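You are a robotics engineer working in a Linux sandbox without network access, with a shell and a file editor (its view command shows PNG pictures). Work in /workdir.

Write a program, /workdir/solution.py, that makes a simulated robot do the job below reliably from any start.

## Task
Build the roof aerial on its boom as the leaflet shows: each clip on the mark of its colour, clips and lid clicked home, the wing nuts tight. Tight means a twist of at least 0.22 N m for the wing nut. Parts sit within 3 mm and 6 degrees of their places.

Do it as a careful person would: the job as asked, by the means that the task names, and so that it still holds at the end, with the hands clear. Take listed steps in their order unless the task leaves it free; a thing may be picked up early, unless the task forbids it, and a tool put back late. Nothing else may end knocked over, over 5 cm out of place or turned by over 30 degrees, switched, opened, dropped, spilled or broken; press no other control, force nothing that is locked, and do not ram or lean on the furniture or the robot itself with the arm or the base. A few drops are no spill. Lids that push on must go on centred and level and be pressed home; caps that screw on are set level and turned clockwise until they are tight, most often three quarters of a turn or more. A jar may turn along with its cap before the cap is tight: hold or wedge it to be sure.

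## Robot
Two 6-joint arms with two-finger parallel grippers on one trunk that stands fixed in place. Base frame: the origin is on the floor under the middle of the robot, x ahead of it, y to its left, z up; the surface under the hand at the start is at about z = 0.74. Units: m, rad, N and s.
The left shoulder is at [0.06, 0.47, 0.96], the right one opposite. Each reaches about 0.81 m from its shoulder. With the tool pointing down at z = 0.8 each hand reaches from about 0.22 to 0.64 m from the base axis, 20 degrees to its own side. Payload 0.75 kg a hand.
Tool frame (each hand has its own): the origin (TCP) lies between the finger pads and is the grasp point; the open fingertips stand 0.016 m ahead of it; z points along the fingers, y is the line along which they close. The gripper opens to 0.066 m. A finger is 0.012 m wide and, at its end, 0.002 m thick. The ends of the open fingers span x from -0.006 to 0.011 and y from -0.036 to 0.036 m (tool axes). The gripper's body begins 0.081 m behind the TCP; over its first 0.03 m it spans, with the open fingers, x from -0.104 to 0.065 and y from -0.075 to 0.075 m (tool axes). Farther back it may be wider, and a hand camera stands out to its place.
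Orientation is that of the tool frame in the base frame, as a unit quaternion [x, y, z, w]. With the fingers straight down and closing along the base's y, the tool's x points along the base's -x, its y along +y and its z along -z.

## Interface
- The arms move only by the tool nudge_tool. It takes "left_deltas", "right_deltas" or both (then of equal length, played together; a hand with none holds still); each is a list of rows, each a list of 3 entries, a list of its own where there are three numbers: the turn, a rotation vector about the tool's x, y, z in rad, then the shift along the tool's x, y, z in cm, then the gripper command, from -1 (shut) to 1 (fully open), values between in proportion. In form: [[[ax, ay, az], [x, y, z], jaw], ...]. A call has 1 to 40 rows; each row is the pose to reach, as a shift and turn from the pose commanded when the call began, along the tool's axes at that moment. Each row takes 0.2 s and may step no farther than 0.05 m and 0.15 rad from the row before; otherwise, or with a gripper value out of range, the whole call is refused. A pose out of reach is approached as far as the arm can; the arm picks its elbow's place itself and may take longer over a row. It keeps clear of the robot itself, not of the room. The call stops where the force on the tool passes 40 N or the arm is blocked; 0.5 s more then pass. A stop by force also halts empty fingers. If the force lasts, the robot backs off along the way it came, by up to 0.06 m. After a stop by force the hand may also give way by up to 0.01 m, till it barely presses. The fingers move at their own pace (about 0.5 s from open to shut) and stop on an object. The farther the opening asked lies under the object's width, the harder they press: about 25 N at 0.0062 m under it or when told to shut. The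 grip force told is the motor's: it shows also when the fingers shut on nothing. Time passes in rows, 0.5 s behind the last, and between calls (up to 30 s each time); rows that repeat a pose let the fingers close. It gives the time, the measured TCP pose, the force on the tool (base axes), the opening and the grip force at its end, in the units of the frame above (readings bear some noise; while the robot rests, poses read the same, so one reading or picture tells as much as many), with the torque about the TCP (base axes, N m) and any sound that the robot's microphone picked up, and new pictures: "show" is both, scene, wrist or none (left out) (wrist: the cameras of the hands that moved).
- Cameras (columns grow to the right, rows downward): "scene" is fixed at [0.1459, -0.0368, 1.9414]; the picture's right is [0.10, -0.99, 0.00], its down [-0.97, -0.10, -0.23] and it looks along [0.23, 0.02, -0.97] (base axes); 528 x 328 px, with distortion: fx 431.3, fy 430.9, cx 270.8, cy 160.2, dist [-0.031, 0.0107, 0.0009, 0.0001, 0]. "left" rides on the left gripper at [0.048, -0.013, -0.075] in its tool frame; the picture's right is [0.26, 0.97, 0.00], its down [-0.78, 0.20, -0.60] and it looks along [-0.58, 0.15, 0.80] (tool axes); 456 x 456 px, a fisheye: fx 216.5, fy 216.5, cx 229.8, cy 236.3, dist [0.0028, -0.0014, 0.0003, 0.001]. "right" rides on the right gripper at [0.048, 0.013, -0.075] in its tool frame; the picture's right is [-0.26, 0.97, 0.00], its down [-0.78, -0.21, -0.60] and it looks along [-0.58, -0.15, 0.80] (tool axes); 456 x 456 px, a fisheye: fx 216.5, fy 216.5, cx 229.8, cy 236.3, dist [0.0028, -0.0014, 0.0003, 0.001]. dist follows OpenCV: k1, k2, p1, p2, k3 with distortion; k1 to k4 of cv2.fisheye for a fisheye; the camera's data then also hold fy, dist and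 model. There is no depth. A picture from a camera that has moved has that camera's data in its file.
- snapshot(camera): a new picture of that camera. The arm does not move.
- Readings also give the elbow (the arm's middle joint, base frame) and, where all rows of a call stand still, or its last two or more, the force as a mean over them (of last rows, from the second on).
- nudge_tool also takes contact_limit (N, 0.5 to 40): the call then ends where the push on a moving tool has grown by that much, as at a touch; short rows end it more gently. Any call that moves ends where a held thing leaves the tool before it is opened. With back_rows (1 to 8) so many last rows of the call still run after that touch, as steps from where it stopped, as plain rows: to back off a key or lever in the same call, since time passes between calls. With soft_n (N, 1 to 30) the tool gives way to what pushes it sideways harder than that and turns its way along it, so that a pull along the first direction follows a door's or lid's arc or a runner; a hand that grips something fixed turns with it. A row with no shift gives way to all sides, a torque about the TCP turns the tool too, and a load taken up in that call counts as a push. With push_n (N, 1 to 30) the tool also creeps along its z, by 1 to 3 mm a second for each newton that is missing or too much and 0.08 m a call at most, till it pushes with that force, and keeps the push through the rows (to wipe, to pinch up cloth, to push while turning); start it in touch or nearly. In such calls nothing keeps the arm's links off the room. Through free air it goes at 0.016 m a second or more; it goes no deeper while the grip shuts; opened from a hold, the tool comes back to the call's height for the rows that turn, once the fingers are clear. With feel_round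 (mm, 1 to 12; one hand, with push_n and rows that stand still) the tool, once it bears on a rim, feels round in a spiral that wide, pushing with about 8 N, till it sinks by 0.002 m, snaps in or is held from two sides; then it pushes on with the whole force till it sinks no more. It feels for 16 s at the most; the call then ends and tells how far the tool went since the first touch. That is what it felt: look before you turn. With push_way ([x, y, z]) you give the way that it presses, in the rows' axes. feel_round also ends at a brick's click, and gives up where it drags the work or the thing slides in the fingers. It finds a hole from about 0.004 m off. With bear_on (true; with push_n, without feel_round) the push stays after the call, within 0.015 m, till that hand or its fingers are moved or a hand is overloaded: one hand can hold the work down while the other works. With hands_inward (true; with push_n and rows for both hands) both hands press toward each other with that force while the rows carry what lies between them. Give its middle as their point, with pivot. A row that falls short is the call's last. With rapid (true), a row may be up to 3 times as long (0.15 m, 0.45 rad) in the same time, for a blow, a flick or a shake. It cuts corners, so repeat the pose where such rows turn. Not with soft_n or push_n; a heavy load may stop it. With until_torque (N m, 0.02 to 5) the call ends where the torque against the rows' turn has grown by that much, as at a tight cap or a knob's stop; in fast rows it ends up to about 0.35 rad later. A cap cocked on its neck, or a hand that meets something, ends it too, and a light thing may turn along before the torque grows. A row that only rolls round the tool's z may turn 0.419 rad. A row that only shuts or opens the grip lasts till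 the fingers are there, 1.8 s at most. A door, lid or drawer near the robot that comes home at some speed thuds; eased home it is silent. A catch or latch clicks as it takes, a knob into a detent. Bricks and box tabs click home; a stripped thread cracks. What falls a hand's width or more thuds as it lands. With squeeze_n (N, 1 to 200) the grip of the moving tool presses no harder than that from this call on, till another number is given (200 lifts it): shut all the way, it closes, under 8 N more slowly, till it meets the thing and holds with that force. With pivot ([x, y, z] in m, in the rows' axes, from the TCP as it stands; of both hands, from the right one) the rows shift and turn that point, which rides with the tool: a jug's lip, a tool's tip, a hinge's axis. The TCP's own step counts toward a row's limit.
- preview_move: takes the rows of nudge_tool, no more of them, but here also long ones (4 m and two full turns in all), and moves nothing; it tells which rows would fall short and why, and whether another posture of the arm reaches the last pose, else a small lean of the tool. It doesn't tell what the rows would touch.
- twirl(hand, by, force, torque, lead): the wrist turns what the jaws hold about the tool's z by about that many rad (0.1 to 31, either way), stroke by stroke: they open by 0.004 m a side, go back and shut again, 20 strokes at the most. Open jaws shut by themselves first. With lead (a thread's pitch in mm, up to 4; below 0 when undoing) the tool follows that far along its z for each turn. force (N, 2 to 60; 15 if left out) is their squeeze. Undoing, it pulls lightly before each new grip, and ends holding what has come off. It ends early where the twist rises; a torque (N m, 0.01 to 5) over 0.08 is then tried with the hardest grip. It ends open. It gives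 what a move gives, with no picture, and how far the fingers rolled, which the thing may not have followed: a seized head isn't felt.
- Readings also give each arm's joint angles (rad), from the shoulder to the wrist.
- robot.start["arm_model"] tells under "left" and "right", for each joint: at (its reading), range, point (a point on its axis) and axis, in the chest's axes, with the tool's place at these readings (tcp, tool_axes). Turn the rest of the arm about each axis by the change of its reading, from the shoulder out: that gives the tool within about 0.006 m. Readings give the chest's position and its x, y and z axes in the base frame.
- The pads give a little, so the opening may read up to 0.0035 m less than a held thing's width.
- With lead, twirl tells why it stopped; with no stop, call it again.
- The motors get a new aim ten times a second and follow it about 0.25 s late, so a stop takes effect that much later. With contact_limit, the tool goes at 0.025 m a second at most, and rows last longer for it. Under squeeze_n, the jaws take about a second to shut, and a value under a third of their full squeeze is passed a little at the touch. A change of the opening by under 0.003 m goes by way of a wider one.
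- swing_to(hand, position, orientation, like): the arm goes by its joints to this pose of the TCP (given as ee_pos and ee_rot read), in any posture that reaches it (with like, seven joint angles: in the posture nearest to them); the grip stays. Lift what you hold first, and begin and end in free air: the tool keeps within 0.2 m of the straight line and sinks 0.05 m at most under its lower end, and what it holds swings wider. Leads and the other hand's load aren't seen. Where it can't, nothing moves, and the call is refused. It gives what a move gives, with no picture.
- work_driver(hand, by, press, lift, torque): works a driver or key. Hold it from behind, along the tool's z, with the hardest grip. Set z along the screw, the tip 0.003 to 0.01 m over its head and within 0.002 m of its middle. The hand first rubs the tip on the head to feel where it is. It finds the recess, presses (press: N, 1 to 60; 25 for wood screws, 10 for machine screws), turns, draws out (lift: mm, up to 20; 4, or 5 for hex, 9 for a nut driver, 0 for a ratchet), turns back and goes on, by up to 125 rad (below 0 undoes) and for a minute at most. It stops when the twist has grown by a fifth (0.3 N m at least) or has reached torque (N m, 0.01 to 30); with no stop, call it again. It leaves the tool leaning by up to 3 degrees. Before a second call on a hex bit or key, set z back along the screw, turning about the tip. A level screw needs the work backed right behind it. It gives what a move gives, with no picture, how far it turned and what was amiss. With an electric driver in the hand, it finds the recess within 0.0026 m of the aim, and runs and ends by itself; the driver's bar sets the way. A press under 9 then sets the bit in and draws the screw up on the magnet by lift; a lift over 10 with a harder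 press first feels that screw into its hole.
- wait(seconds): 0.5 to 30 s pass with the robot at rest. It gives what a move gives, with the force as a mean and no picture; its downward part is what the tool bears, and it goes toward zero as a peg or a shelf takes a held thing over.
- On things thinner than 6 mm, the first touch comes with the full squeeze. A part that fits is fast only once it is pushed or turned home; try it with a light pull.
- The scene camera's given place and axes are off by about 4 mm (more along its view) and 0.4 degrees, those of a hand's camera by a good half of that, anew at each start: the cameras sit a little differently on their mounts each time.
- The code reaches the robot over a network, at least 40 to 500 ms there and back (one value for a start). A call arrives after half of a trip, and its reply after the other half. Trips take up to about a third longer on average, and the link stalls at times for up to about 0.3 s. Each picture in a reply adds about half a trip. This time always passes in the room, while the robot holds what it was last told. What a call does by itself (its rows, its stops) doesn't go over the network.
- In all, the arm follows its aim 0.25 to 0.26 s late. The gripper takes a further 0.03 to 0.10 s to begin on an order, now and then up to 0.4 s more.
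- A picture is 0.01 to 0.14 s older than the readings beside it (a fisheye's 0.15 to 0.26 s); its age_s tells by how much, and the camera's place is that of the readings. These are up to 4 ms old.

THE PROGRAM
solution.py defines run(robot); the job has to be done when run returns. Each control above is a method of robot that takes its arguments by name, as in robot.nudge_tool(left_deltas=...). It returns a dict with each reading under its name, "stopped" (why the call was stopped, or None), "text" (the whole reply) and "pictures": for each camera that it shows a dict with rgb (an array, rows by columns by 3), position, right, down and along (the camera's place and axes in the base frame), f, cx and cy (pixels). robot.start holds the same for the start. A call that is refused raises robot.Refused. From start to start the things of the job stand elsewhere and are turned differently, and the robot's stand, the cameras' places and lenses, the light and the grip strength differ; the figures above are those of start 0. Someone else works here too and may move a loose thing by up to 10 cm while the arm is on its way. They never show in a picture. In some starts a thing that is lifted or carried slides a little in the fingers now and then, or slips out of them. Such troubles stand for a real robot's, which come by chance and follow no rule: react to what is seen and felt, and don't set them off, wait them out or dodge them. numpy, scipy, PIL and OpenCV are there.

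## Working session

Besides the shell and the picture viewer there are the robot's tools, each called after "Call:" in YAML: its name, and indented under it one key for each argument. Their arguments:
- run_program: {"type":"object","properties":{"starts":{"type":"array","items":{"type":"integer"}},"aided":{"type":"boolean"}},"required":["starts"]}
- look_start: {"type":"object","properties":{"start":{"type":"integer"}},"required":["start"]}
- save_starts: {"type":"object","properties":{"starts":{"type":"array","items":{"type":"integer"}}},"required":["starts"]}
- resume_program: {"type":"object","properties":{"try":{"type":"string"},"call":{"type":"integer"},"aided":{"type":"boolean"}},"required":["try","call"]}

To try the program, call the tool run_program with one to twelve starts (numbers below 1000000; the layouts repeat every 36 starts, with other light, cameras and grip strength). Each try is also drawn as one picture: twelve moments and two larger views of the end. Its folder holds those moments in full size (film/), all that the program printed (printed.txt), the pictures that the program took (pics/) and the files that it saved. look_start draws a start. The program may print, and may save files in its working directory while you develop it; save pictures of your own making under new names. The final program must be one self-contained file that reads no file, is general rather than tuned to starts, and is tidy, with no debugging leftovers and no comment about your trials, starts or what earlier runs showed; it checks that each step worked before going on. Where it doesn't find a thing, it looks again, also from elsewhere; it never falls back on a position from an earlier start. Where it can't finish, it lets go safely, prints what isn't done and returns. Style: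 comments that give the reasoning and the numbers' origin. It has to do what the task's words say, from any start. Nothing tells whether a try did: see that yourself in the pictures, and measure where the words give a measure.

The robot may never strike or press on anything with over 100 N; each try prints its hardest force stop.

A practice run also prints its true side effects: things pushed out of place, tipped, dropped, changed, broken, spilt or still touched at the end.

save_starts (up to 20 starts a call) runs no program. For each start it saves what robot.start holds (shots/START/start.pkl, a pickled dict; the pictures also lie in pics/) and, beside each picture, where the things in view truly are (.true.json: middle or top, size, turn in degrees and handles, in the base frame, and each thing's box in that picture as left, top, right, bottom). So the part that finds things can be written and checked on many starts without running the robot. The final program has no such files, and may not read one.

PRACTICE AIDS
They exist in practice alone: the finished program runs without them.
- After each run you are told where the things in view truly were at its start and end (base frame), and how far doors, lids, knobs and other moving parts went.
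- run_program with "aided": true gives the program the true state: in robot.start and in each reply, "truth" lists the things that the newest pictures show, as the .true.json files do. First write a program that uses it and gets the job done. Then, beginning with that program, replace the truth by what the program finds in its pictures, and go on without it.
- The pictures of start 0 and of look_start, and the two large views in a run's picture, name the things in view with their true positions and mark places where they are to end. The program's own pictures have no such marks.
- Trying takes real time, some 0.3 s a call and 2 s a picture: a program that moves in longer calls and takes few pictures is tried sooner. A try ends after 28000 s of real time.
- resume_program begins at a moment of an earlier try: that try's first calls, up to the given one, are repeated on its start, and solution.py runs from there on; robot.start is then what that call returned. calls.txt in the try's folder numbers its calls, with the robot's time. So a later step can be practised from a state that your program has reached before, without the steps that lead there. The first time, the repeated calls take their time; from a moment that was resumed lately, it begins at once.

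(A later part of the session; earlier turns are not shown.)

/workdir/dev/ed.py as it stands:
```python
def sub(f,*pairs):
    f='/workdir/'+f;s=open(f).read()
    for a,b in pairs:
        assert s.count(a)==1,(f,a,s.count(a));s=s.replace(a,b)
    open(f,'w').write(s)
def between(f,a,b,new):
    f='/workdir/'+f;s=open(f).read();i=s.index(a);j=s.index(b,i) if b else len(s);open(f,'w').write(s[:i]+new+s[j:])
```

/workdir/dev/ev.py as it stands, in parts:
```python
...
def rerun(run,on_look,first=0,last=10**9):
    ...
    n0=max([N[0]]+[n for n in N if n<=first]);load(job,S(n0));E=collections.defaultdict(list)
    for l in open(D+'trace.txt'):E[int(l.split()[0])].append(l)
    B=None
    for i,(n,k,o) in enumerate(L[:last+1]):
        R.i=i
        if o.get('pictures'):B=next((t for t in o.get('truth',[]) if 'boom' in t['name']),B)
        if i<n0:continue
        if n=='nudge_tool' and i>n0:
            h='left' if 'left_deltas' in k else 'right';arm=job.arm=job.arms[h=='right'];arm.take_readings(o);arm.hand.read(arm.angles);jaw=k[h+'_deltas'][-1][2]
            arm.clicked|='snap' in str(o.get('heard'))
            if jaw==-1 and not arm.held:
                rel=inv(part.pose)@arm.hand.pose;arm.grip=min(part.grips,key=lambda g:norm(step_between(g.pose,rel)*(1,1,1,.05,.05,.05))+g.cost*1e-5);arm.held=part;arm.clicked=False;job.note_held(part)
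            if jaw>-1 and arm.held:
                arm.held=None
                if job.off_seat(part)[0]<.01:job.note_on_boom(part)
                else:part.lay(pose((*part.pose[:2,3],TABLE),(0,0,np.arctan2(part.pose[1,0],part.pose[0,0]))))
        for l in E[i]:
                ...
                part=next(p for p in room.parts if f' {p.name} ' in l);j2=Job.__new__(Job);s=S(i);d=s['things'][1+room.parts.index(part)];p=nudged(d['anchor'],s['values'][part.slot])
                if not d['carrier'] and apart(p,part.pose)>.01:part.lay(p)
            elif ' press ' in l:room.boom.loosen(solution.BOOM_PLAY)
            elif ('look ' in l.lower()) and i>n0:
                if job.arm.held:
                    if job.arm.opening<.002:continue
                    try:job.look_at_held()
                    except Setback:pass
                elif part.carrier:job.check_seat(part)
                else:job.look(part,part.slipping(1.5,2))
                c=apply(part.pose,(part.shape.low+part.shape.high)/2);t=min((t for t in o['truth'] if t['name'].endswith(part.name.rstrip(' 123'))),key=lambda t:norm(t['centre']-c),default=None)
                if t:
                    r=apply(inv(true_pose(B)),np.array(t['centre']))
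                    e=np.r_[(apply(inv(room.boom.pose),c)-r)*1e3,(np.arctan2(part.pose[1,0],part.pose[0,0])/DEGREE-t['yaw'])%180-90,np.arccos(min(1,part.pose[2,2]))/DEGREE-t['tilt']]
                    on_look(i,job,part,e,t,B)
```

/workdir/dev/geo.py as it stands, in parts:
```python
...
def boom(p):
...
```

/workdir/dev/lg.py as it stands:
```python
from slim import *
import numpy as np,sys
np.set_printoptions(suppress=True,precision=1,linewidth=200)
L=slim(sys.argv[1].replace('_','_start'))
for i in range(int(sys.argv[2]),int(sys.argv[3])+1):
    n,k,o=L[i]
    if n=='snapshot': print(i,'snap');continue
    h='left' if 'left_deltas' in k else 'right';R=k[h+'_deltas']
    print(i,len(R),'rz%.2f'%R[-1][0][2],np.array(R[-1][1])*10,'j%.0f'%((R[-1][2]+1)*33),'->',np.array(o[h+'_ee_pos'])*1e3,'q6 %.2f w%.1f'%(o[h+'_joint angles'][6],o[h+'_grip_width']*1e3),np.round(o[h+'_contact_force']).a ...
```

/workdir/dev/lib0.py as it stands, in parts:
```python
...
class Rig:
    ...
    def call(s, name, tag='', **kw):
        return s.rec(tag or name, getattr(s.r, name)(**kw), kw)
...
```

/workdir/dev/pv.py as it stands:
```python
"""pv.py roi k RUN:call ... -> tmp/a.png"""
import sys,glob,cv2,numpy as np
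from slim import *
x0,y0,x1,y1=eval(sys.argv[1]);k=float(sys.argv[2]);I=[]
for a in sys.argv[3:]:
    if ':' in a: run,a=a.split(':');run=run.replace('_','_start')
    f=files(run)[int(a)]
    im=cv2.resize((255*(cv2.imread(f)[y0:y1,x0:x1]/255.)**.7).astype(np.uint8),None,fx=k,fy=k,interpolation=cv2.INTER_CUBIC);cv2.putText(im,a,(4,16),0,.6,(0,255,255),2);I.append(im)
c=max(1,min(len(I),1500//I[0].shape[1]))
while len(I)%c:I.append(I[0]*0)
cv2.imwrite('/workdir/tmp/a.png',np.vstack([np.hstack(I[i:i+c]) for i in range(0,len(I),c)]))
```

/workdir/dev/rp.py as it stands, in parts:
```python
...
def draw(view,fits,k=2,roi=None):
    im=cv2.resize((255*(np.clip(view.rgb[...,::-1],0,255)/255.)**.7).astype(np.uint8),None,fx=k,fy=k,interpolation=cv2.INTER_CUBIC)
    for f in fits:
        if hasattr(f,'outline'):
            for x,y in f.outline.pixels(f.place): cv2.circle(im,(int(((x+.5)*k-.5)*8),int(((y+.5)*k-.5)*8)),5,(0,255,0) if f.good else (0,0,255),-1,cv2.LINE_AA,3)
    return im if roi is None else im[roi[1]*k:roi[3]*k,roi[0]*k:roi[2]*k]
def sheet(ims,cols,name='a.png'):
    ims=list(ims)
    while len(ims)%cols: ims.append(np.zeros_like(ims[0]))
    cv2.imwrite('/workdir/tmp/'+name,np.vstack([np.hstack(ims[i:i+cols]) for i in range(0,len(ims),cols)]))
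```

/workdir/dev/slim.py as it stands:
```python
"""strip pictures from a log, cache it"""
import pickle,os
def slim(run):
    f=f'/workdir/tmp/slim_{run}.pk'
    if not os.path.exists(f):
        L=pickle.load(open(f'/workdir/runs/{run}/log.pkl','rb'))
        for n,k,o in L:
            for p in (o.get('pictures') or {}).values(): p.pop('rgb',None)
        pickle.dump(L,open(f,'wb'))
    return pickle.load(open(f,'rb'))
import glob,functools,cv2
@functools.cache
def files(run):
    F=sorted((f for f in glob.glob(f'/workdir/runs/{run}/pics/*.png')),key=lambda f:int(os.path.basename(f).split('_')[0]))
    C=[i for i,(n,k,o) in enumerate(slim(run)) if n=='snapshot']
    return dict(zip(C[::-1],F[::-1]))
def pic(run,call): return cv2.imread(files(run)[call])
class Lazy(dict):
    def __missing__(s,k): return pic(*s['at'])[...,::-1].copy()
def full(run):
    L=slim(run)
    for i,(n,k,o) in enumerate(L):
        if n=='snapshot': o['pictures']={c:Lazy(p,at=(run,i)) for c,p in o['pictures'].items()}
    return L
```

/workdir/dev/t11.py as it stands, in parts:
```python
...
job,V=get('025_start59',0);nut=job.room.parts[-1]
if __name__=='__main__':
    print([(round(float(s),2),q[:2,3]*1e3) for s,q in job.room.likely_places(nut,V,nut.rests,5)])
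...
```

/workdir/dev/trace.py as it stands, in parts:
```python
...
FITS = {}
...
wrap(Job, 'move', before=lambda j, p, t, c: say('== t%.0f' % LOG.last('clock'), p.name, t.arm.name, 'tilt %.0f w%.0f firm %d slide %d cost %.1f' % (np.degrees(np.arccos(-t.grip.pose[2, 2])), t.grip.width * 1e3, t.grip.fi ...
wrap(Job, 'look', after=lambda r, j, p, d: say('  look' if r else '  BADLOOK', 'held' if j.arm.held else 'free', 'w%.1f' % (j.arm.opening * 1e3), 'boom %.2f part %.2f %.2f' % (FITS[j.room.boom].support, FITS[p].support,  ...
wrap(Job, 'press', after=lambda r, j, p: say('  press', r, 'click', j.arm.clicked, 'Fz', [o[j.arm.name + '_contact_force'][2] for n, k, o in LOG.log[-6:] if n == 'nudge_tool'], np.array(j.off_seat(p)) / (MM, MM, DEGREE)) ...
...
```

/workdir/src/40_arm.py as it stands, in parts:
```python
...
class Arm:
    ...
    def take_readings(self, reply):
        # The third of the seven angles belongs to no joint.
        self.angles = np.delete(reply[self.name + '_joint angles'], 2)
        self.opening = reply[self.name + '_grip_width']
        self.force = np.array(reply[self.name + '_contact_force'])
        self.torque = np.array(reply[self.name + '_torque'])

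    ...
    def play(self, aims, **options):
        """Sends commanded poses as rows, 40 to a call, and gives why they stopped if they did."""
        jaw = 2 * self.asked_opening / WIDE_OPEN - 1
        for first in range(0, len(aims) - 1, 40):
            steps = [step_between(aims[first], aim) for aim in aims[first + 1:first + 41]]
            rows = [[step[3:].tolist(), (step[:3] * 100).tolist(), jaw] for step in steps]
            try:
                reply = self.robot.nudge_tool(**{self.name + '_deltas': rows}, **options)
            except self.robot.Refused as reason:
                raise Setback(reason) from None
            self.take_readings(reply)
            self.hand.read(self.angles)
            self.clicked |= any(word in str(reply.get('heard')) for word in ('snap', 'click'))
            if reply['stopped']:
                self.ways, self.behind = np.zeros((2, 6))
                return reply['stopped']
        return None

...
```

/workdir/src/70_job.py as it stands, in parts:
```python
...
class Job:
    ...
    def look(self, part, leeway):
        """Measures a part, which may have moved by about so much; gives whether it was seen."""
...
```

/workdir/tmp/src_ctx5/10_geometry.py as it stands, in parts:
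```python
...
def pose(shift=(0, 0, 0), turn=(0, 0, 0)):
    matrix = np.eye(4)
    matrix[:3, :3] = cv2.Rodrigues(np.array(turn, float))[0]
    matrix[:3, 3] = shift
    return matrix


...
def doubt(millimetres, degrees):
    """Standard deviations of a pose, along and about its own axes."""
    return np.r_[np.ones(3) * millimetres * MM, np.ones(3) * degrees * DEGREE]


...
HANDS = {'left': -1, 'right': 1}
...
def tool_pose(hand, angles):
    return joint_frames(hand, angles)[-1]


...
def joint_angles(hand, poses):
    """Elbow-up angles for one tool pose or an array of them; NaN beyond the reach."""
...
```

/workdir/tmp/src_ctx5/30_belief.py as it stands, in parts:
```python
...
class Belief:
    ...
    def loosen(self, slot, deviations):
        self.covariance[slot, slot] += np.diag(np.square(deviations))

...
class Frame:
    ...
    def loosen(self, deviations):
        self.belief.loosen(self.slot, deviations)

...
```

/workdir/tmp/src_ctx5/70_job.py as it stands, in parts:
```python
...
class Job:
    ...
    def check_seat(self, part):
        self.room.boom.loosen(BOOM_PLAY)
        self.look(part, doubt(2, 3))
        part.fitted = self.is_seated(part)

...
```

```bash
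cd /workdir/dev; awk '$1>=322 && $1<=362' ../runs/027_start66/trace.txt | cut -c1-170; python3 lg.py 027_66 325 358 | cut -c1-130; python3 pv.py 0,0,456,456 1 027_66:335 340 349
```

```text
322   look held w38.9 boom 0.97 part 0.99 0.51 true [-139.  -44.   39.] 59.0/1 err [-0.   0.1  0.7] 0/0 
328   look free w47.8 boom 0.96 part 0.98 0.55 true [-140.  -47.   12.] 60.0/0 err [-0.2  0.5  0.6] -0/0 
328 == t749 wing nut 3 left tilt 30 w31 firm 0 slide 0 cost 3.9 table [614. 334.] lean 0
331   look free w38.9 boom 0.97 part 0.68 0.37 true [ 96. -31.  11.] 174.0/0 err [ 6.8 -5.9 -0.3] 13/0 
331 !!! move it has moved
331 free_hand None
331 == t767 wing nut 3 left tilt 30 w31 firm 0 slide 0 cost 4.7 table [630. 366.] lean 0
333   look free w38.9 boom 0.89 part 0.72 0.41 true [ 96. -31.  11.] 174.0/0 err [ 1.5  1.3 -0.3] 4/0 
333 !!! move it has moved
333 free_hand None
333 == t781 wing nut 3 left tilt 30 w31 firm 0 slide 0 cost 3.9 table [614. 334.] lean 0
335   look free w38.9 boom 0.94 part 0.52 0.36 true [ 96. -31.  11.] 174.0/0 err [ 4.9 -1.4 -0.3] -2/0 
339   * pop 
340   BADLOOK held w7.2 boom 0.00 part 0.10 -0.01 true [ 98. -31.  11.] 133.0/0 err [-6.3 -4.7 19.2] 41/3 
341   * None stopped in row 4 (left hand): the arm was blocked (hand on something outside); t
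341 !!! move stopped in row 4 (left hand): the arm was blocked (hand on something outside); the commanded pose is now the measured one
341 free_hand wing nut 3
346 seek wing nut 3
325 4 rz0.00 [0. 0. 0.] j48 -> [348.  10. 761.] q6 0.45 w47.8 [0 0 1] [0.08, 0.0, 0.0]  
326 6 rz-0.00 [ -4.7  -0.9 -31.6] j48 -> [348.2   9.  779.5] q6 0.46 w47.8 [ 2 -4 -2] [-0.12, -0.09, 0.02]  
327 3 rz-0.00 [ -0.5   0.4 -15. ] j48 -> [347.5  10.1 792.1] q6 0.46 w47.8 [ 0  0 -2] [-0.09, -0.06, 0.01]  
328 snap
329 4 rz0.00 [0. 0. 0.] j39 -> [348.6   8.5 798. ] q6 0.46 w38.9 [ 0  1 -2] [-0.16, -0.04, 0.0]  
330 13 rz0.36 [-164.7  148.4   30.9] j39 -> [571.   36.9 793.6] q6 -0.34 w38.9 [-5  4  1] [0.04, 0.09, -0.02]  
331 snap
332 8 rz0.04 [-8.1  2.2  2.4] j39 -> [578.2  32.  798.9] q6 -0.40 w38.9 [2 0 2] [0.1, 0.09, -0.02]  
333 snap
334 12 rz-0.08 [10.7 -5.1  0.4] j39 -> [569.   35.9 794.4] q6 -0.25 w38.9 [ 1 -1  2] [0.08, 0.11, -0.03]  
335 snap
336 4 rz0.08 [ 0.1  6.4 12.3] j39 -> [575.5  36.  779.2] q6 -0.42 w38.9 [-6  6  1] [-0.03, -0.1, -0.01]  
337 4 rz-0.01 [-1.3 -2.6 19.1] j39 -> [582.   27.6 763.4] q6 -0.40 w38.9 [-8  6  1] [-0.06, -0.11, 0.02]  
338 4 rz0.00 [0. 0. 0.] j0 -> [581.7  26.  764.6] q6 -0.36 w19.0 [-1  0  0] [0.19, 0.03, 0.7]  
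339 6 rz0.00 [-39.    4.4 -56.4] j0 -> [574.   23.8 783.2] q6 -0.34 w7.2 [ 3 -7 -9] [-0.33, -0.25, 0.87] pop 
340 snap
341 16 rz-0.07 [219.7 213.4 -92.6] j0 -> [574.1  25.2 785. ] q6 -0.32 w6.5 [-5  4 -2] [-0.19, -0.15, 0.41]  row 4 (
342 17 rz0.63 [181.9 -62.7 -83.5] j0 -> [410.8 147.4 783.1] q6 -1.70 w0.0 [ 1 -1  1] [0.05, 0.13, -0.09]  
343 2 rz0.01 [-6.5  3.6 -6.3] j0 -> [410.8 147.  783.3] q6 -1.71 w0.0 [-1  1 -1] [0.04, -0.11, 0.03]  
344 4 rz0.00 [0. 0. 0.] j39 -> [410.8 146.4 783.7] q6 -1.72 w38.9 [0 0 0] [0.04, -0.1, 0.03]  
345 4 rz0.00 [ -1.9   1.1 -25.5] j39 -> [410.8 155.8 799. ] q6 -1.70 w38.9 [ 3 -2 -2] [-0.03, -0.12, 0.05]  
346 4 rz0.00 [ -9.5   4.1 -14.5] j39 -> [410.1 157.1 814.5] q6 -1.64 w38.9 [ 1  0 -1] [-0.01, -0.05, 0.05]  
347 19 rz-1.56 [  36.1  -50.6 -182.8] j39 -> [365.7 277.7 960.2] q6 0.52 w38.9 [ 3 -3  0] [-0.13, -0.11, 0.04]  
348 4 rz0.00 [0. 0. 0.] j66 -> [365.2 278.9 960.3] q6 0.53 w66.0 [ 2 -2  0] [-0.15, -0.08, 0.0]  
349 snap
350 9 rz-0.00 [ -11.3 -162.2    4.5] j66 -> [364.7 118.2 960.3] q6 0.82 w66.0 [-4  4 -1] [-0.15, -0.1, -0.03]  
351 snap
352 7 rz-0.01 [-90.1   7.1   2.4] j66 -> [453.8 119.6 960. ] q6 0.68 w66.0 [-6  5 -2] [-0.07, -0.09, 0.0]  
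353 snap
354 8 rz0.35 [-79.9   3.6 -18.6] j66 -> [533.5 115.3 966.1] q6 0.32 w66.0 [ 2 -3  0] [-0.01, 0.16, 0.04]  
355 snap
356 9 rz-0.14 [ 62.3 149.  -10.1] j66 -> [536.9 276.6 956.9] q6 0.22 w66.0 [ 5 -2  1] [0.06, 0.09, 0.06]  
357 snap
358 12 rz-0.19 [ 235.4  104.  -126.4] j66 -> [ 305.4  444.1 1000.5] q6 0.08 w66.0 [2 0 0] [-0.01, -0.16, 0.01]  
```

View /workdir/tmp/a.png

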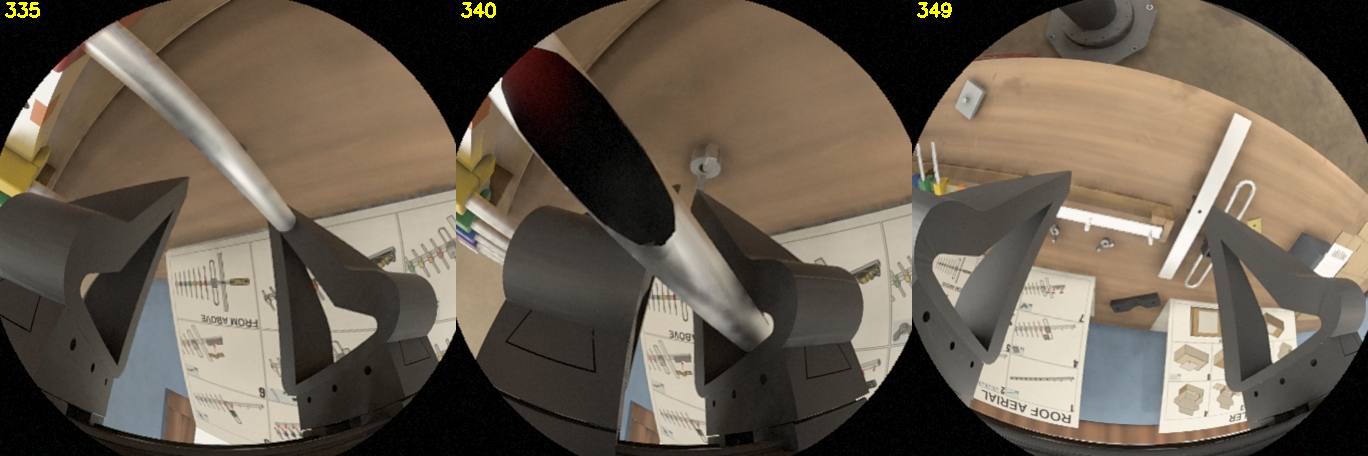

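```bash
cd /workdir/dev; python3 - <<'EOF'
from ed import *
sub('dev/ev.py',("job.check_seat(part)","room.boom.loosen(solution.BOOM_PLAY);job.look(part,doubt(2,3))"))
EOF
cat > v4.py <<'EOF'
"""v4.py RUN_S first call,call.. : overlays"""
from ev import *
exec(os.environ.get('X',''),solution.__dict__)
run=sys.argv[1].replace('_','_start');C=eval('[%s]'%sys.argv[3]);I=[]
def f(i,job,p,e,t,B):
    F=solution.FITS;b=F[job.room.boom]
    print(i,e,'boom %.2f %.2f n%d'%(b.support,b.contrast,len(b.outline.points) if b.support else 0),b.support and b.step*1e3,'part %.2f %.2f'%(F[p].support,F[p].contrast))
    if i in C: I.append(draw(F[p].outline.view,[b,F[p]],2,eval(os.environ.get('ROI','(50,20,420,400)'))))
rerun(run,f,int(sys.argv[2]),max(C));sheet(I,2)
EOF
python3 v4.py 027_58 485 496,505,509,538
```

```text
488 [-0.8  0.8  0.6 -0.1  0. ] boom 0.90 0.28 n97 [-0.6  0.3  0.4  2.9 -3.7  3.1] part 0.82 0.66
494 [-0.4  1.   0.9 -0.2 -0.1] boom 0.92 0.31 n77 [-0.7  0.7  0.1  4.  -3.4  1.8] part 0.76 0.62
496 [ 0.5  0.5  0.3 -0.1 -0.5] boom 0.00 0.00 n0 0 part 0.72 0.58
505 [ 0.1  0.1 -0.   0.3 -0.3] boom 0.61 0.08 n28 [ 3.2 -0.4  1.  -1.8 -1.6 -1.9] part 0.75 0.49
509 [ 0.8  0.2 -0.7  0.2 -0.5] boom 0.58 0.14 n33 [-3.4  0.9 -1.3  1.4  1.9  3.6] part 0.74 0.51
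511 [-2.   0.1 -0.4 -0.  -0.6] boom 0.78 0.10 n23 [ 3.   0.7 -0.2 -1.9 -0.2 -1.6] part 0.76 0.48
514 [-2.8 -0.3 -0.2 -0.5  0.3] boom 0.48 0.07 n25 [ 0.1  0.2 -0.1 -0.5 -0.3  1.6] part 0.73 0.44
519 [-1.6 -0.5 -0.2  0.3 -0.5] boom 0.58 0.03 n31 [ 0.1 -0.1  0.1  0.1 -0.3  1.1] part 0.74 0.51
521 [-2.2 -0.6 -0.   0.3 -0.2] boom 0.57 0.03 n23 [ 0.   0.1 -0.  -0.3 -0.3  1.8] part 0.76 0.63
526 [-2.3 -0.7  0.1  0.4  0.2] boom 0.93 -0.10 n27 [-2.1  0.2 -0.5  0.8  0.3  3.6] part 0.72 0.53
531 [-1.9 -0.6 -0.4  0.4  0.2] boom 0.48 0.06 n31 [ 0.4  0.5 -0.3 -0.9  0.1  1. ] part 0.74 0.50
533 [-1.7 -0.2  0.3  0.4  0.2] boom 0.76 -0.11 n29 [-1.6 -0.  -0.1  0.5 -0.4  4.1] part 0.76 0.64
538 [-1.6 -0.3  0.  -0.5  0.2] boom 0.56 0.00 n32 [ -4.5   0.4  -0.8   1.2   0.2 -11.4] part 0.74 0.63
```

View /workdir/tmp/a.png

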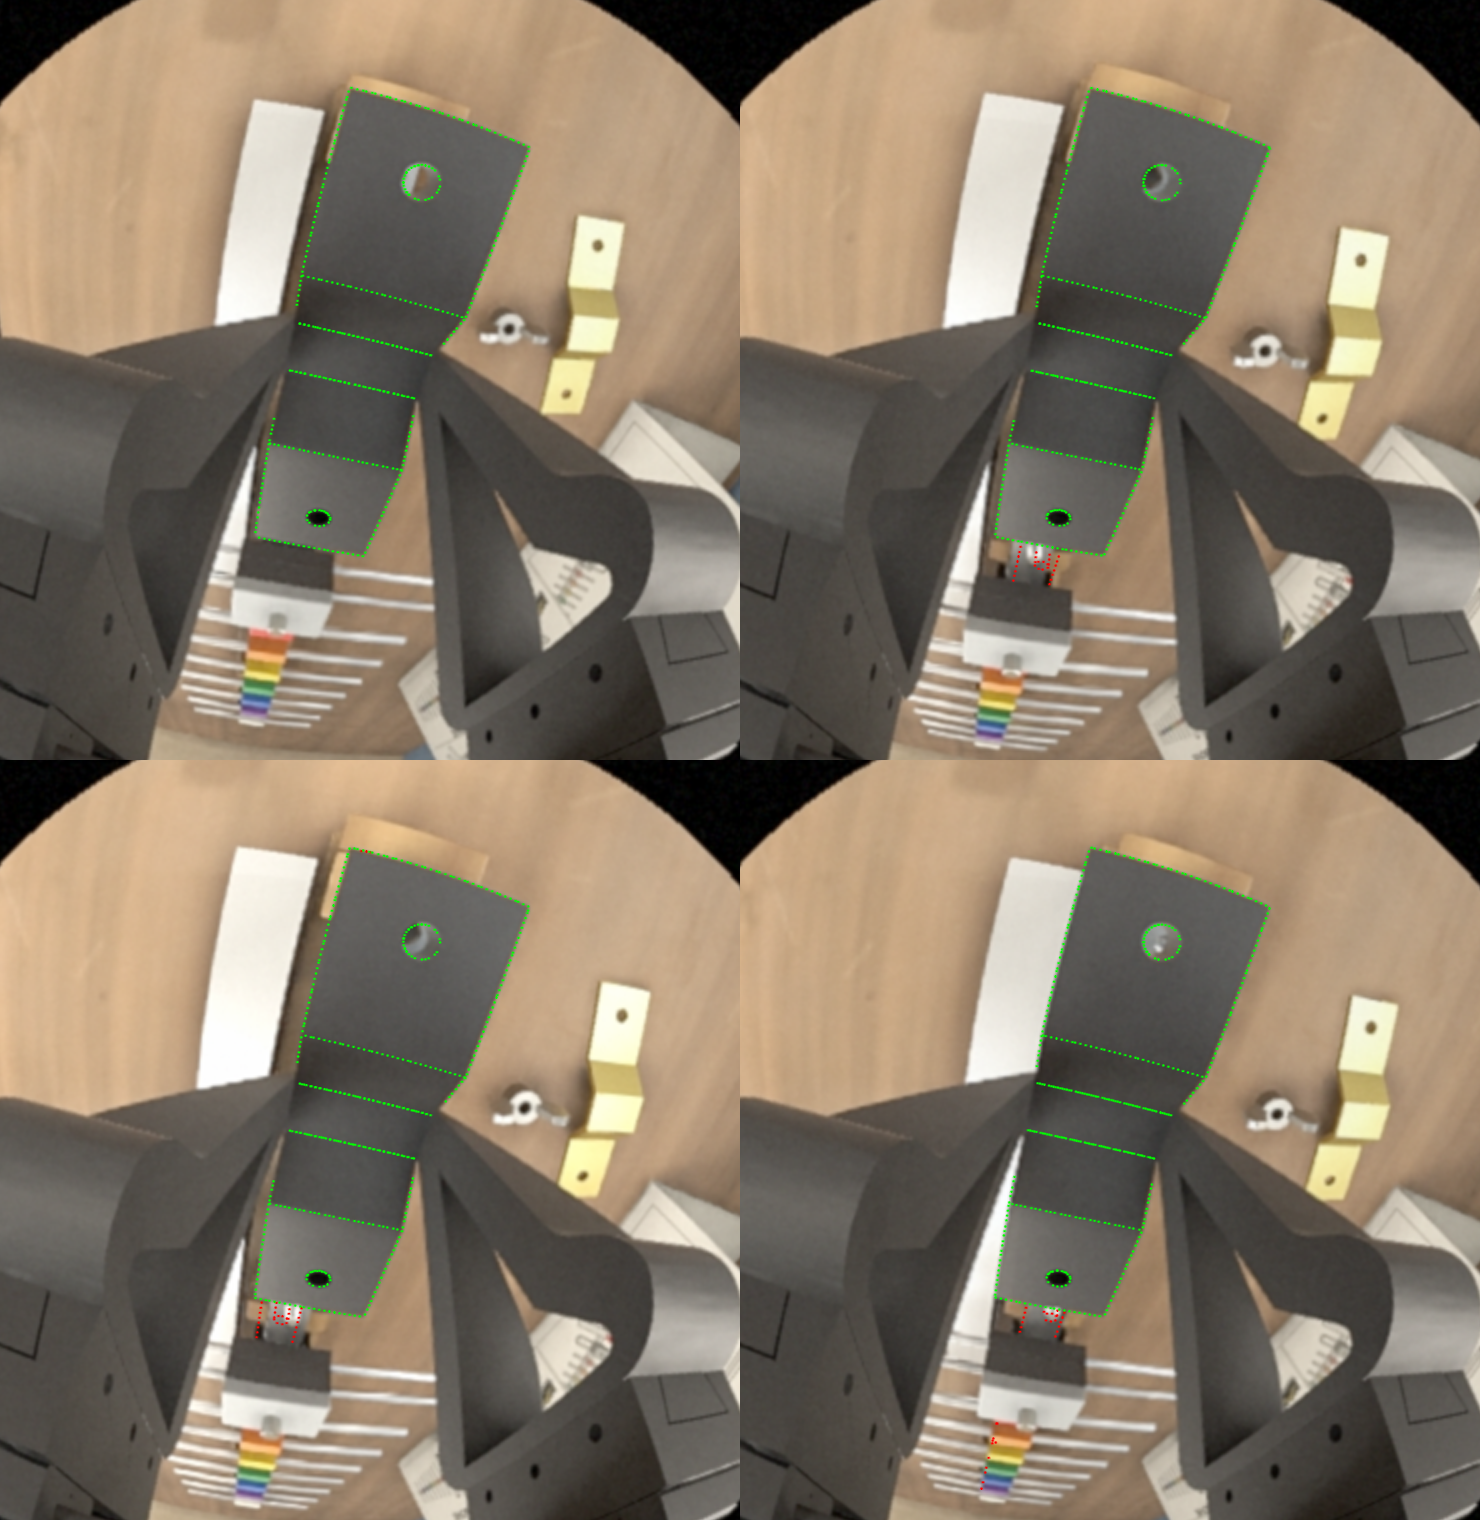

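```bash
cd /workdir/dev; cat > lj.py <<'EOF'
"""joint-level listing: read joints, commanded joints (chained from rows)"""
from rp import *
def chain(run):
    L=slim(run);C={h:tool_pose(h,np.delete(L[0][2][h+'_joint angles'],2)) for h in HANDS};out={}
    for i,(n,k,o) in enumerate(L):
        if n!='nudge_tool':continue
        h='left' if 'left_deltas' in k else 'right';r=k[h+'_deltas'][-1];q=np.delete(o[h+'_joint angles'],2)
        C[h]=tool_pose(h,q) if o['stopped'] else C[h]@pose(np.array(r[1])/100,r[0])
        out[i]=h,q,joint_angles(h,C[h]),o
    return out
if __name__=='__main__':
    O=chain(sys.argv[1].replace('_','_start'));p=None
    for i in range(int(sys.argv[2]),int(sys.argv[3])+1):
        if i not in O: print(i,'snap');continue
        h,q,c,o=O[i]
        if p is None:p=q;print(q.round(2).tolist())
        print(i,np.array(o[h+'_ee_pos'])*1e3,'dq',np.round((q-p)*1e3).astype(int),'q-c',np.round((q-c)*1e3).astype(int),'F',np.round(o[h+'_contact_force']).astype(int));p=q
EOF
python3 lj.py 027_66 688 727; python3 lj.py 027_69 455 500; awk '$1>=445 && $1<=505' ../runs/027_start69/trace.txt | cut -c1-130 | grep -v press
```

```text
[0.61, 0.68, 1.27, -0.03, 1.19, 0.56]
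688 [485.  181.1 845. ] dq [0 0 0 0 0 0] q-c [ -5 -25  10  -5  -9 -16] F [-1  0  0]
689 snap
690 [487.1 179.1 828.3] dq [  2  29   3  -1 -38  -7] q-c [ -4 -24   3  -2  -7 -15] F [ 2 -1  1]
691 [486.  179.8 826.2] dq [ 2  6  0 -2  3 -1] q-c [ -2 -18   3  -4 -15 -16] F [-2  1  1]
692 [485.9 179.7 826.1] dq [ 0  0  0 -4  0 10] q-c [ -2 -18   3  -3 -15 -18] F [0 1 3]
693 snap
694 [486.1 180.  825.9] dq [ 0  0 -2 -1  2  0] q-c [ -2 -24  -2  -4   1 -18] F [-3  3  3]
695 [487.2 179.2 825.1] dq [ 0  1  0 -2 -7  2] q-c [ -2 -28  -6  -6   3 -16] F [-2  3  7]
696 [488.1 179.2 825.1] dq [ 0  0  0  0 -3  0] q-c [ -2 -21   0  -3 -10 -18] F [0 1 5]
697 snap
698 [485.8 179.7 829.1] dq [ 2 -3 -8  3 24  0] q-c [  0  24  10  -5 -15 -13] F [ 0  0 -3]
699 snap
700 [486.8 179.5 829.4] dq [-4 -2  5  6 -9 -5] q-c [ 4 26 -6 -7 -1 -7] F [ 6 -3 -2]
701 snap
702 [487.4 180.1 827. ] dq [ -3  -2  10   1 -17  -4] q-c [  1 -18  -1  -7  -8 -11] F [ 2 -1  0]
703 [487.8 179.6 825.1] dq [ 0  4  0  0 -7  0] q-c [  1 -20  -4  -7  -6 -11] F [1 0 3]
704 [489.3 179.3 824.2] dq [ -2   0   4   2 -12  -2] q-c [ -1 -26  -3  -5  -8 -13] F [ 2 -3  7]
705 [489.8 179.5 824.2] dq [ 0  0  0  2 -2 -1] q-c [  2 -15  -6  -4  -5 -10] F [ 1 -3  5]
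706 snap
707 [486.5 180.9 833.6] dq [  2 -16  -5  -2  37   3] q-c [ -3  19  18   1 -20 -16] F [ 0  1 -3]
708 snap
709 [487.5 180.  830.2] dq [ 1 11 -9 -2  1 -3] q-c [ -3 -22  17  -2 -11 -13] F [-5  4  0]
710 [487.6 179.5 827.7] dq [ 0  7 -2  0 -3  0] q-c [ -3 -19  15  -2  -8 -13] F [-5  3  0]
711 snap
712 [488.1 179.  825.1] dq [ 0  5 -2  0 -5  0] q-c [ -3 -20   0  -2  -3 -13] F [0 1 2]
713 [489.4 178.4 824.4] dq [ 0  2  0 -1 -9 -2] q-c [ -3 -24  -3  -3  -3 -15] F [-1  0  4]
714 [490.8 177.8 823.9] dq [ 0  1  0 -4 -7  0] q-c [ -3 -29  -7  -7  -1 -15] F [0 0 9]
715 [491.1 177.7 823.9] dq [ 0  0  0  0 -2  0] q-c [ -3 -22   2  -4  -8 -14] F [-1  0  7]
716 snap
717 [488.  179.4 831.4] dq [  0 -10  -7   2  37   5] q-c [ -3  22  12  -8 -12 -15] F [ 1 -1 -3]
718 snap
719 [485.6 180.6 828.4] dq [  0 -11  28   5 -25  -3] q-c [  2  15  10  -8 -13 -11] F [ 5 -4 -3]
720 [485.5 180.7 828.6] dq [ 0  0  0  0 -1  0] q-c [  2  15  10  -8 -14 -11] F [ 6 -3 -2]
721 snap
722 [485.2 180.9 826.1] dq [-1  4  0  5 -2 -4] q-c [  1 -22   5  -4  -6 -15] F [-1  0  1]
723 [486.4 180.  825.6] dq [ 0  2  0  0 -7  0] q-c [  1 -26   1  -4  -4 -15] F [-1  1  3]
724 [487.9 179.4 824.8] dq [ 0  1  2 -1 -9  0] q-c [  1 -31   0  -5  -4 -15] F [-1  0  6]
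725 [488.3 179.5 824.6] dq [-2  0  0  0 -3  0] q-c [ -1 -23   6  -7 -14 -12] F [ 3 -2  6]
726 snap
727 [486.1 180.  833.4] dq [  3 -10 -14   0  38   2] q-c [ -3  19  13  -1 -18 -17] F [ 0  0 -4]
[0.53, 0.6, 1.41, -0.07, 1.13, 0.49]
455 [490.  232.7 847. ] dq [0 0 0 0 0 0] q-c [-4 -8  4  8 -4 -6] F [-2  2 -1]
456 snap
457 [489.6 230.6 828.9] dq [  1  32   7   6 -36   0] q-c [ -4  -7 -14   7   7  -8] F [ 0 -1  2]
458 [488.1 230.9 827.2] dq [ 2  2  7  0 -2  0] q-c [-2 -5 -7  7 -6 -8] F [0 0 0]
459 [486.9 232.  824.9] dq [ 0  3  0 -4  2  8] q-c [-2 -2 -7 14  5 -7] F [-1  1  1]
460 [489.3 231.7 825. ] dq [ 0  2  0 -5 -9  4] q-c [-2  0 -7  9  5 -3] F [-1  0  0]
461 [489.2 231.1 825.1] dq [ 0  0 -2  2 -2 -9] q-c [-3 40 -9 10  3 -3] F [ 0  0 -3]
462 [489.5 231.1 825.5] dq [ 0 -2  0  0  0  0] q-c [-3 38 -9 10  3 -7] F [ 0 -1 -2]
463 [488.6 231.2 825.9] dq [ 0 -3  6  0 -2  0] q-c [ -3  35  -3  10  -9 -10] F [ 5 -2 -2]
464 snap
465 [489.8 230.7 825.8] dq [ 0  0  1  0 -8  4] q-c [-2 -6 -6 10 -3 -6] F [0 1 0]
466 [489.5 230.4 823.4] dq [ 0  5  0  1 -2  0] q-c [-2 -7 -9 11  5 -6] F [-2  1  4]
467 [489.2 230.4 823.2] dq [0 0 0 0 2 0] q-c [-2 -2 -5 11  0 -9] F [-4  2  1]
468 snap
469 [488.1 231.2 830.1] dq [  0 -11  -8   0  28  -2] q-c [-3 37  4 12  0 -5] F [-1  0 -4]
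470 snap
471 [490.2 231.  829.8] dq [ -2   0   3   4 -16  -4] q-c [ 1 -1 -8  8  1 -5] F [ 1 -1  1]
472 [487.9 232.5 828.6] dq [-1  0  4  0  7  0] q-c [ 0 -1 -4  8 -4 -5] F [0 0 1]
473 [487.9 232.6 828.4] dq [0 0 0 0 2 0] q-c [ 0 -1 -4  8  8 -5] F [-4  1  0]
474 [489.7 231.3 828.5] dq [  0   0  -2   2 -13  -1] q-c [ 0 -1 -6 10  4 -6] F [-1  1  0]
475 [490.  231.2 828.3] dq [ 0  0  2  0 -1 -2] q-c [  0  -1  -4  10 -10  -8] F [ 0 -1  0]
476 [487.8 232.7 828.1] dq [ 0  2  0  0 12  0] q-c [ 0  1 -4 10 -4 -8] F [-1  1  0]
477 [489.9 231.5 827.9] dq [  0   0   0   0 -12   0] q-c [ 0  1 -4 10 -4 -8] F [ 2 -1  1]
478 [487.7 233.4 827.7] dq [ 0  0  0 -2 12  3] q-c [ 0  1 -4  8 -1 -5] F [-2  0  0]
479 [489.6 231.9 827.3] dq [  0   0   1   2 -14  -1] q-c [ 0  1 -3 10 -3 -6] F [ 1 -1  0]
480 snap
481 [488.4 231.7 827.5] dq [ 1  0 -1  0  9  1] q-c [-4  1  9  9 -7 -5] F [-4  3  0]
482 snap
483 [489.7 230.2 827.6] dq [ 2  0 -2  0 -9  2] q-c [-2 -5 -6  9 -2 -3] F [ 2 -1  0]
484 [489.3 229.  825. ] dq [ 2  5  2 -2 -5  4] q-c [ 0 -7 -7  7  3  1] F [0 0 1]
485 [487.9 228.6 824.7] dq [2 0 0 0 5 1] q-c [-1 -1 -3  8  4 -2] F [-2  1  0]
486 snap
487 [489.3 230.3 833.5] dq [ -4 -17  -2   2  10  -7] q-c [  3  33  11   9 -14  -4] F [ 0  0 -3]
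488 snap
489 [488.8 230.9 831.7] dq [-2  9 -7  0 13  0] q-c [ 3 -7  7  6  0 -2] F [-4  3  1]
490 [490.1 230.3 828. ] dq [-1 10 -5  3 -7 -1] q-c [ 2 -4  2  6  7 -3] F [-5  3  0]
491 [490.4 229.3 827.9] dq [-2  0 -2  9 -2 -7] q-c [ 0 -4  0 12 -2 -7] F [-5  2  1]
492 [490.  230.6 827.9] dq [ 0  2  0 -2  7  0] q-c [ 0 -2  0 10 -4 -7] F [-3  2  0]
493 snap
494 [489.9 230.3 824.7] dq [  0   2   7  -2 -16   0] q-c [ 0 -7 -5  8 -6 -7] F [2 0 1]
495 [490.5 230.2 823.4] dq [ 0  1  0  0 -3  0] q-c [  0 -12  -8   8   0  -7] F [-1  1  8]
496 [491.4 229.7 823.3] dq [ 0  0  0  0 -7  0] q-c [  0 -19 -11   8   3  -7] F [-1  1 15]
497 [491.1 229.8 823.5] dq [0 0 0 0 1 0] q-c [  0  -7 -10   9   2  -7] F [-3  2  3]
498 snap
499 [488.9 230.8 829.2] dq [  0  -3 -14   4  39   0] q-c [-1 42 -1 12 -1 -7] F [ 0  1 -4]
500 snap
445   look free w40.0 boom 0.81 part 0.95 0.58 true [  1. 222.  56.] -90.0/0 err [-0.9 -0.   0. ] -1/0 off [ 0.1 -0.   0.2]
445 == t854 reflector left tilt 0 w26 firm 1 slide 14 cost 2.1 seat
448   look free w34.1 boom 0.93 part 1.00 0.73 true [-56. 200.  10.] 52.0/0 err [-1.3  0.5  0.8] -0/0 
454   look held w25.7 boom 0.96 part 0.99 0.63 true [-155.  227.   48.] 52.0/1 err [-0.7 -0.1  1.4] -0/1 
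456   look held w25.7 boom 0.93 part 1.00 0.54 true [  2. 123.  86.] 90.0/1 err [-0.8  0.1  1.6] -1/0 off [ 1.7 41.1  0.3]
464   look held w25.7 boom 0.95 part 1.00 0.55 true [  1. 122.  66.] 90.0/1 err [-0.9  0.1  0.6] -1/0 off [ 0.2 20.1  0.3]
468   look held w25.7 boom 0.91 part 0.99 0.55 true [  1. 121.  63.] 90.0/1 err [-0.4  0.4  0.9] -0/0 off [ 0.9 17.4  0.3]
470   look held w25.7 boom 0.97 part 1.00 0.55 true [  0. 122.  70.] 90.0/0 err [-0.6  0.1  1.2] -1/0 off [ 0.7 24.7  0.4]
480   look held w25.7 boom 0.95 part 1.00 0.56 true [  2. 122.  67.] 90.0/1 err [-0.6  0.5  1.1] -0/0 off [ 1.6 21.6  0.4]
482   look held w25.7 boom 0.96 part 1.00 0.55 true [  0. 122.  67.] 90.0/0 err [-0.4  0.4  1.4] -0/0 off [ 0.6 21.9  0.1]
486   look held w25.7 boom 0.94 part 1.00 0.54 true [  0. 119.  65.] 90.0/1 err [-0.5  0.6  0.7] -0/0 off [ 2.5 19.2  0.2]
488   look held w25.7 boom 0.96 part 1.00 0.55 true [  2. 121.  74.] 90.0/1 err [-1.   0.1  0.4] -1/1 off [ 1.5 27.9  0.6]
493   look held w25.7 boom 0.97 part 0.99 0.55 true [  2. 121.  68.] 90.0/1 err [-0.8 -0.   0.7] -1/0 off [ 1.5 22.2  0.5]
498   look held w25.7 boom 0.95 part 0.99 0.55 true [  4. 120.  64.] 90.0/1 err [-1.2  0.5  0.5] -1/0 off [ 3.3 18.   0.4]
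500   look held w25.7 boom 0.96 part 0.96 0.55 true [  1. 121.  70.] 90.0/1 err [-1.   0.4  0.3] -0/1 off [ 0.7 23.8  1. ]
```

```bash
cd /workdir/dev; cat > s2.py <<'EOF'
"""hover position (believed and true, relative to seat) against success"""
import re,sys,glob,numpy as np,collections
np.set_printoptions(suppress=True,precision=1,linewidth=200)
SEAT={'red':0,'ora':-44,'yel':-88,'gre':-132,'blu':-176,'pur':-220,'whi':-264,'dip':60,'lid':60,'sad':222,'str':222,'ref':122}
R=collections.defaultdict(list)
for f in sum((sorted(glob.glob('/workdir/runs/%s*/trace.txt'%r)) for r in sys.argv[1:]),[]):
    H=[]
    for l in open(f):
        m=re.match(r'(\d+) == t\d+ (.*) (left|right) tilt',l)
        if m: name,hand=m[2],m[3];H=[];n=0
        m=re.match(r'(\d+) .*held.*true \[(.*?)\] .*err \[(.*?)\]',l)
        if m: H.append((int(m[1]),np.array(m[2].split(),float),np.array(m[3].split(),float)))
        m=re.match(r'(\d+) +press (\w+)',l)
        if m and H:
            n+=1;h=[x for x in H if x[0]<int(m[1])]
            if not h or n>2: continue
            _,t,e=h[-1];y=SEAT.get(name[:3]) if 'nut' not in name else (122,180,264)[int(name[-1])-1]
            u=np.array([.425,.06+y/1e3-(.47 if hand=='left' else -.47)]);u/=np.hypot(*u);t=t[:2]-(0,y)
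            R[name.rstrip(' 123').split()[-1]].append((m[2]=='True',*t,*e[:2],t@u,(t+e[:2])@u,e[:2]@u))
for k,v in R.items():
    v=np.array(v);ok=v[:,0]>0
    print('%-9s'%k,ok.sum(),'/',len(v),'err mean',v[:,3:5].mean(0),'sd',v[:,3:5].std(0),'radial err %.1f'%v[:,7].mean(),'true radial ok %.1f±%.1f'%(v[ok,5].mean(),v[ok,5].std()),'miss',np.sort(v[~ok,5]))
EOF
python3 s2.py 025 027
```

```text
director  87 / 104 err mean [ 0.3 -0. ] sd [0.5 0.5] radial err 0.2 true radial ok -0.2±0.6 miss [-1.4 -0.8 -0.7 -0.7 -0.7 -0.7 -0.7  0.   0.   0.   0.   0.   0.   0.   0.6  0.7  0.7]
dipole    11 / 17 err mean [0.1 0.1] sd [0.4 0.5] radial err -0.0 true radial ok -0.1±0.3 miss [-0.6 -0.1  0.   0.6  0.8  1.4]
lid       13 / 13 err mean [ 0.4 -0.1] sd [0.5 0.5] radial err 0.4 true radial ok -0.3±0.5 miss []
saddle    10 / 26 err mean [ 2.2 -0.9] sd [3.4 0.8] radial err 2.3 true radial ok -0.1±1.4 miss [-7.2 -7.2 -7.2 -7.2 -7.2 -6.8 -5.9 -5.9 -3.7 -2.2 -0.4  0.   0.5  0.5  1.4  1.4]
reflector 11 / 24 err mean [-0.5  0.7] sd [0.5 0.5] radial err -0.8 true radial ok 0.6±0.5 miss [-0.3  0.   0.   0.6  0.8  0.8  0.8  1.4  1.4  1.4  1.4  1.4  1.4]
strap     13 / 15 err mean [-0.1  0.7] sd [0.5 0.5] radial err -0.4 true radial ok 0.2±0.7 miss [0.  0.4]
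nut       28 / 35 err mean [0.1 0.6] sd [0.6 0.6] radial err -0.2 true radial ok 0.1±0.8 miss [-0.3  0.3  0.6  0.9  1.1  1.4  2.2]
```

```bash
cd /workdir/dev; cat > v5.py <<'EOF'
from ev import *
from multiprocessing import Pool
def one(run):
    R=[]
    def f(i,job,p,e,t,B):
        for th in (p,job.room.boom):
            F=solution.FITS[th]
            if F.support:R.append((th.name.rstrip(' 123').split()[-1],(job.arm.held.name.rstrip(' 123').split()[-1] if job.arm.held else 'seated' if p.carrier else 'free'),len(F.outline.points),F.score,run,i))
    rerun(run.replace('_','_start'),f);return R
if __name__=='__main__':
    R=sum(Pool(2).map(one,sys.argv[1:],1),[]);pickle.dump(R,open('../tmp/v5.pk','wb'))
    for key in sorted({r[:2] for r in R}):
        N=np.array([r[2] for r in R if r[:2]==key]);print(key,len(N),np.percentile(N,(0,5,25,50,100)).astype(int))
    print([r for r in R if r[4]=='027_66' and 330<r[5]<336])
    B=np.array([r[2:4] for r in R if r[0]=='boom'])
    for a,b in itertools.pairwise((0,25,40,60,80,120,200,999)):
        s=B[(B[:,0]>=a)&(B[:,0]<b),1];print(a,len(s),np.percentile(s*10,(0,25,50,75,100)))
EOF
time python3 v5.py 027_66 027_58 027_56 027_69
```

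```text
('boom', 'dipole') 27 [ 17  41 216 237 264]
('boom', 'director') 132 [ 16  49 157 317 653]
('boom', 'free') 76 [ 20  24  47  79 396]
('boom', 'lid') 16 [ 21  25  75 253 271]
('boom', 'nut') 59 [ 12  20  34  54 242]
('boom', 'reflector') 101 [ 23  69  81  91 122]
('boom', 'saddle') 117 [ 15  17  29  38 175]
('boom', 'seated') 57 [ 27  36 121 227 654]
('boom', 'strap') 13 [ 17  21  37  67 121]
('dipole', 'dipole') 27 [737 739 743 755 771]
('dipole', 'free') 4 [650 650 652 660 695]
('dipole', 'seated') 4 [665 667 676 686 704]
('director', 'director') 151 [ 12 129 194 218 275]
('director', 'free') 57 [ 74  92 196 215 262]
('director', 'seated') 28 [205 208 217 230 264]
('lid', 'free') 8 [156 157 161 162 180]
('lid', 'lid') 17 [174 175 182 185 197]
('lid', 'seated') 4 [121 127 152 168 173]
('nut', 'free') 30 [ 20  28  99 103 135]
('nut', 'nut') 69 [ 66  86 102 107 153]
('nut', 'seated') 11 [ 90  91 101 104 120]
('reflector', 'free') 12 [243 254 273 282 382]
('reflector', 'reflector') 106 [223 224 257 264 373]
('reflector', 'seated') 4 [248 248 252 256 261]
('saddle', 'free') 16 [348 348 352 356 366]
('saddle', 'saddle') 139 [376 399 413 416 449]
('saddle', 'seated') 4 [327 327 328 330 347]
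('strap', 'free') 6 [294 295 302 310 363]
('strap', 'seated') 4 [292 295 310 342 377]
('strap', 'strap') 18 [293 311 321 338 402]
[('nut', 'free', 20, np.float64(0.9396140336189878), '027_66', 331), ('boom', 'free', 76, np.float64(1.271519835946012), '027_66', 331), ('nut', 'free', 32, np.float64(1.1778449415277055), '027_66', 333), ('boom', 'free', 26, np.float64(1.1616240321530549), '027_66', 333), ('nut', 'free', 25, np.float64(1.086639034688309), '027_66', 335), ('boom', 'free', 81, np.float64(1.2656833779376033), '027_66', 335)]
0 40 [ 2.9  5.5  7.4 13.4 18.2]
25 86 [ 5.2  7.3  8.8 11.6 17.5]
40 67 [ 6.9  8.8  9.7 12.5 16.6]
60 57 [ 8.  12.1 13.5 14.6 15.5]
80 125 [ 8.7 12.9 13.3 13.7 16.3]
120 57 [ 9.1 12.1 13.  13.8 16.2]
200 166 [11.8 12.7 13.5 14.3 15.2]
real	5m31.888s
user	9m26.628s
sys	0m19.418s
```

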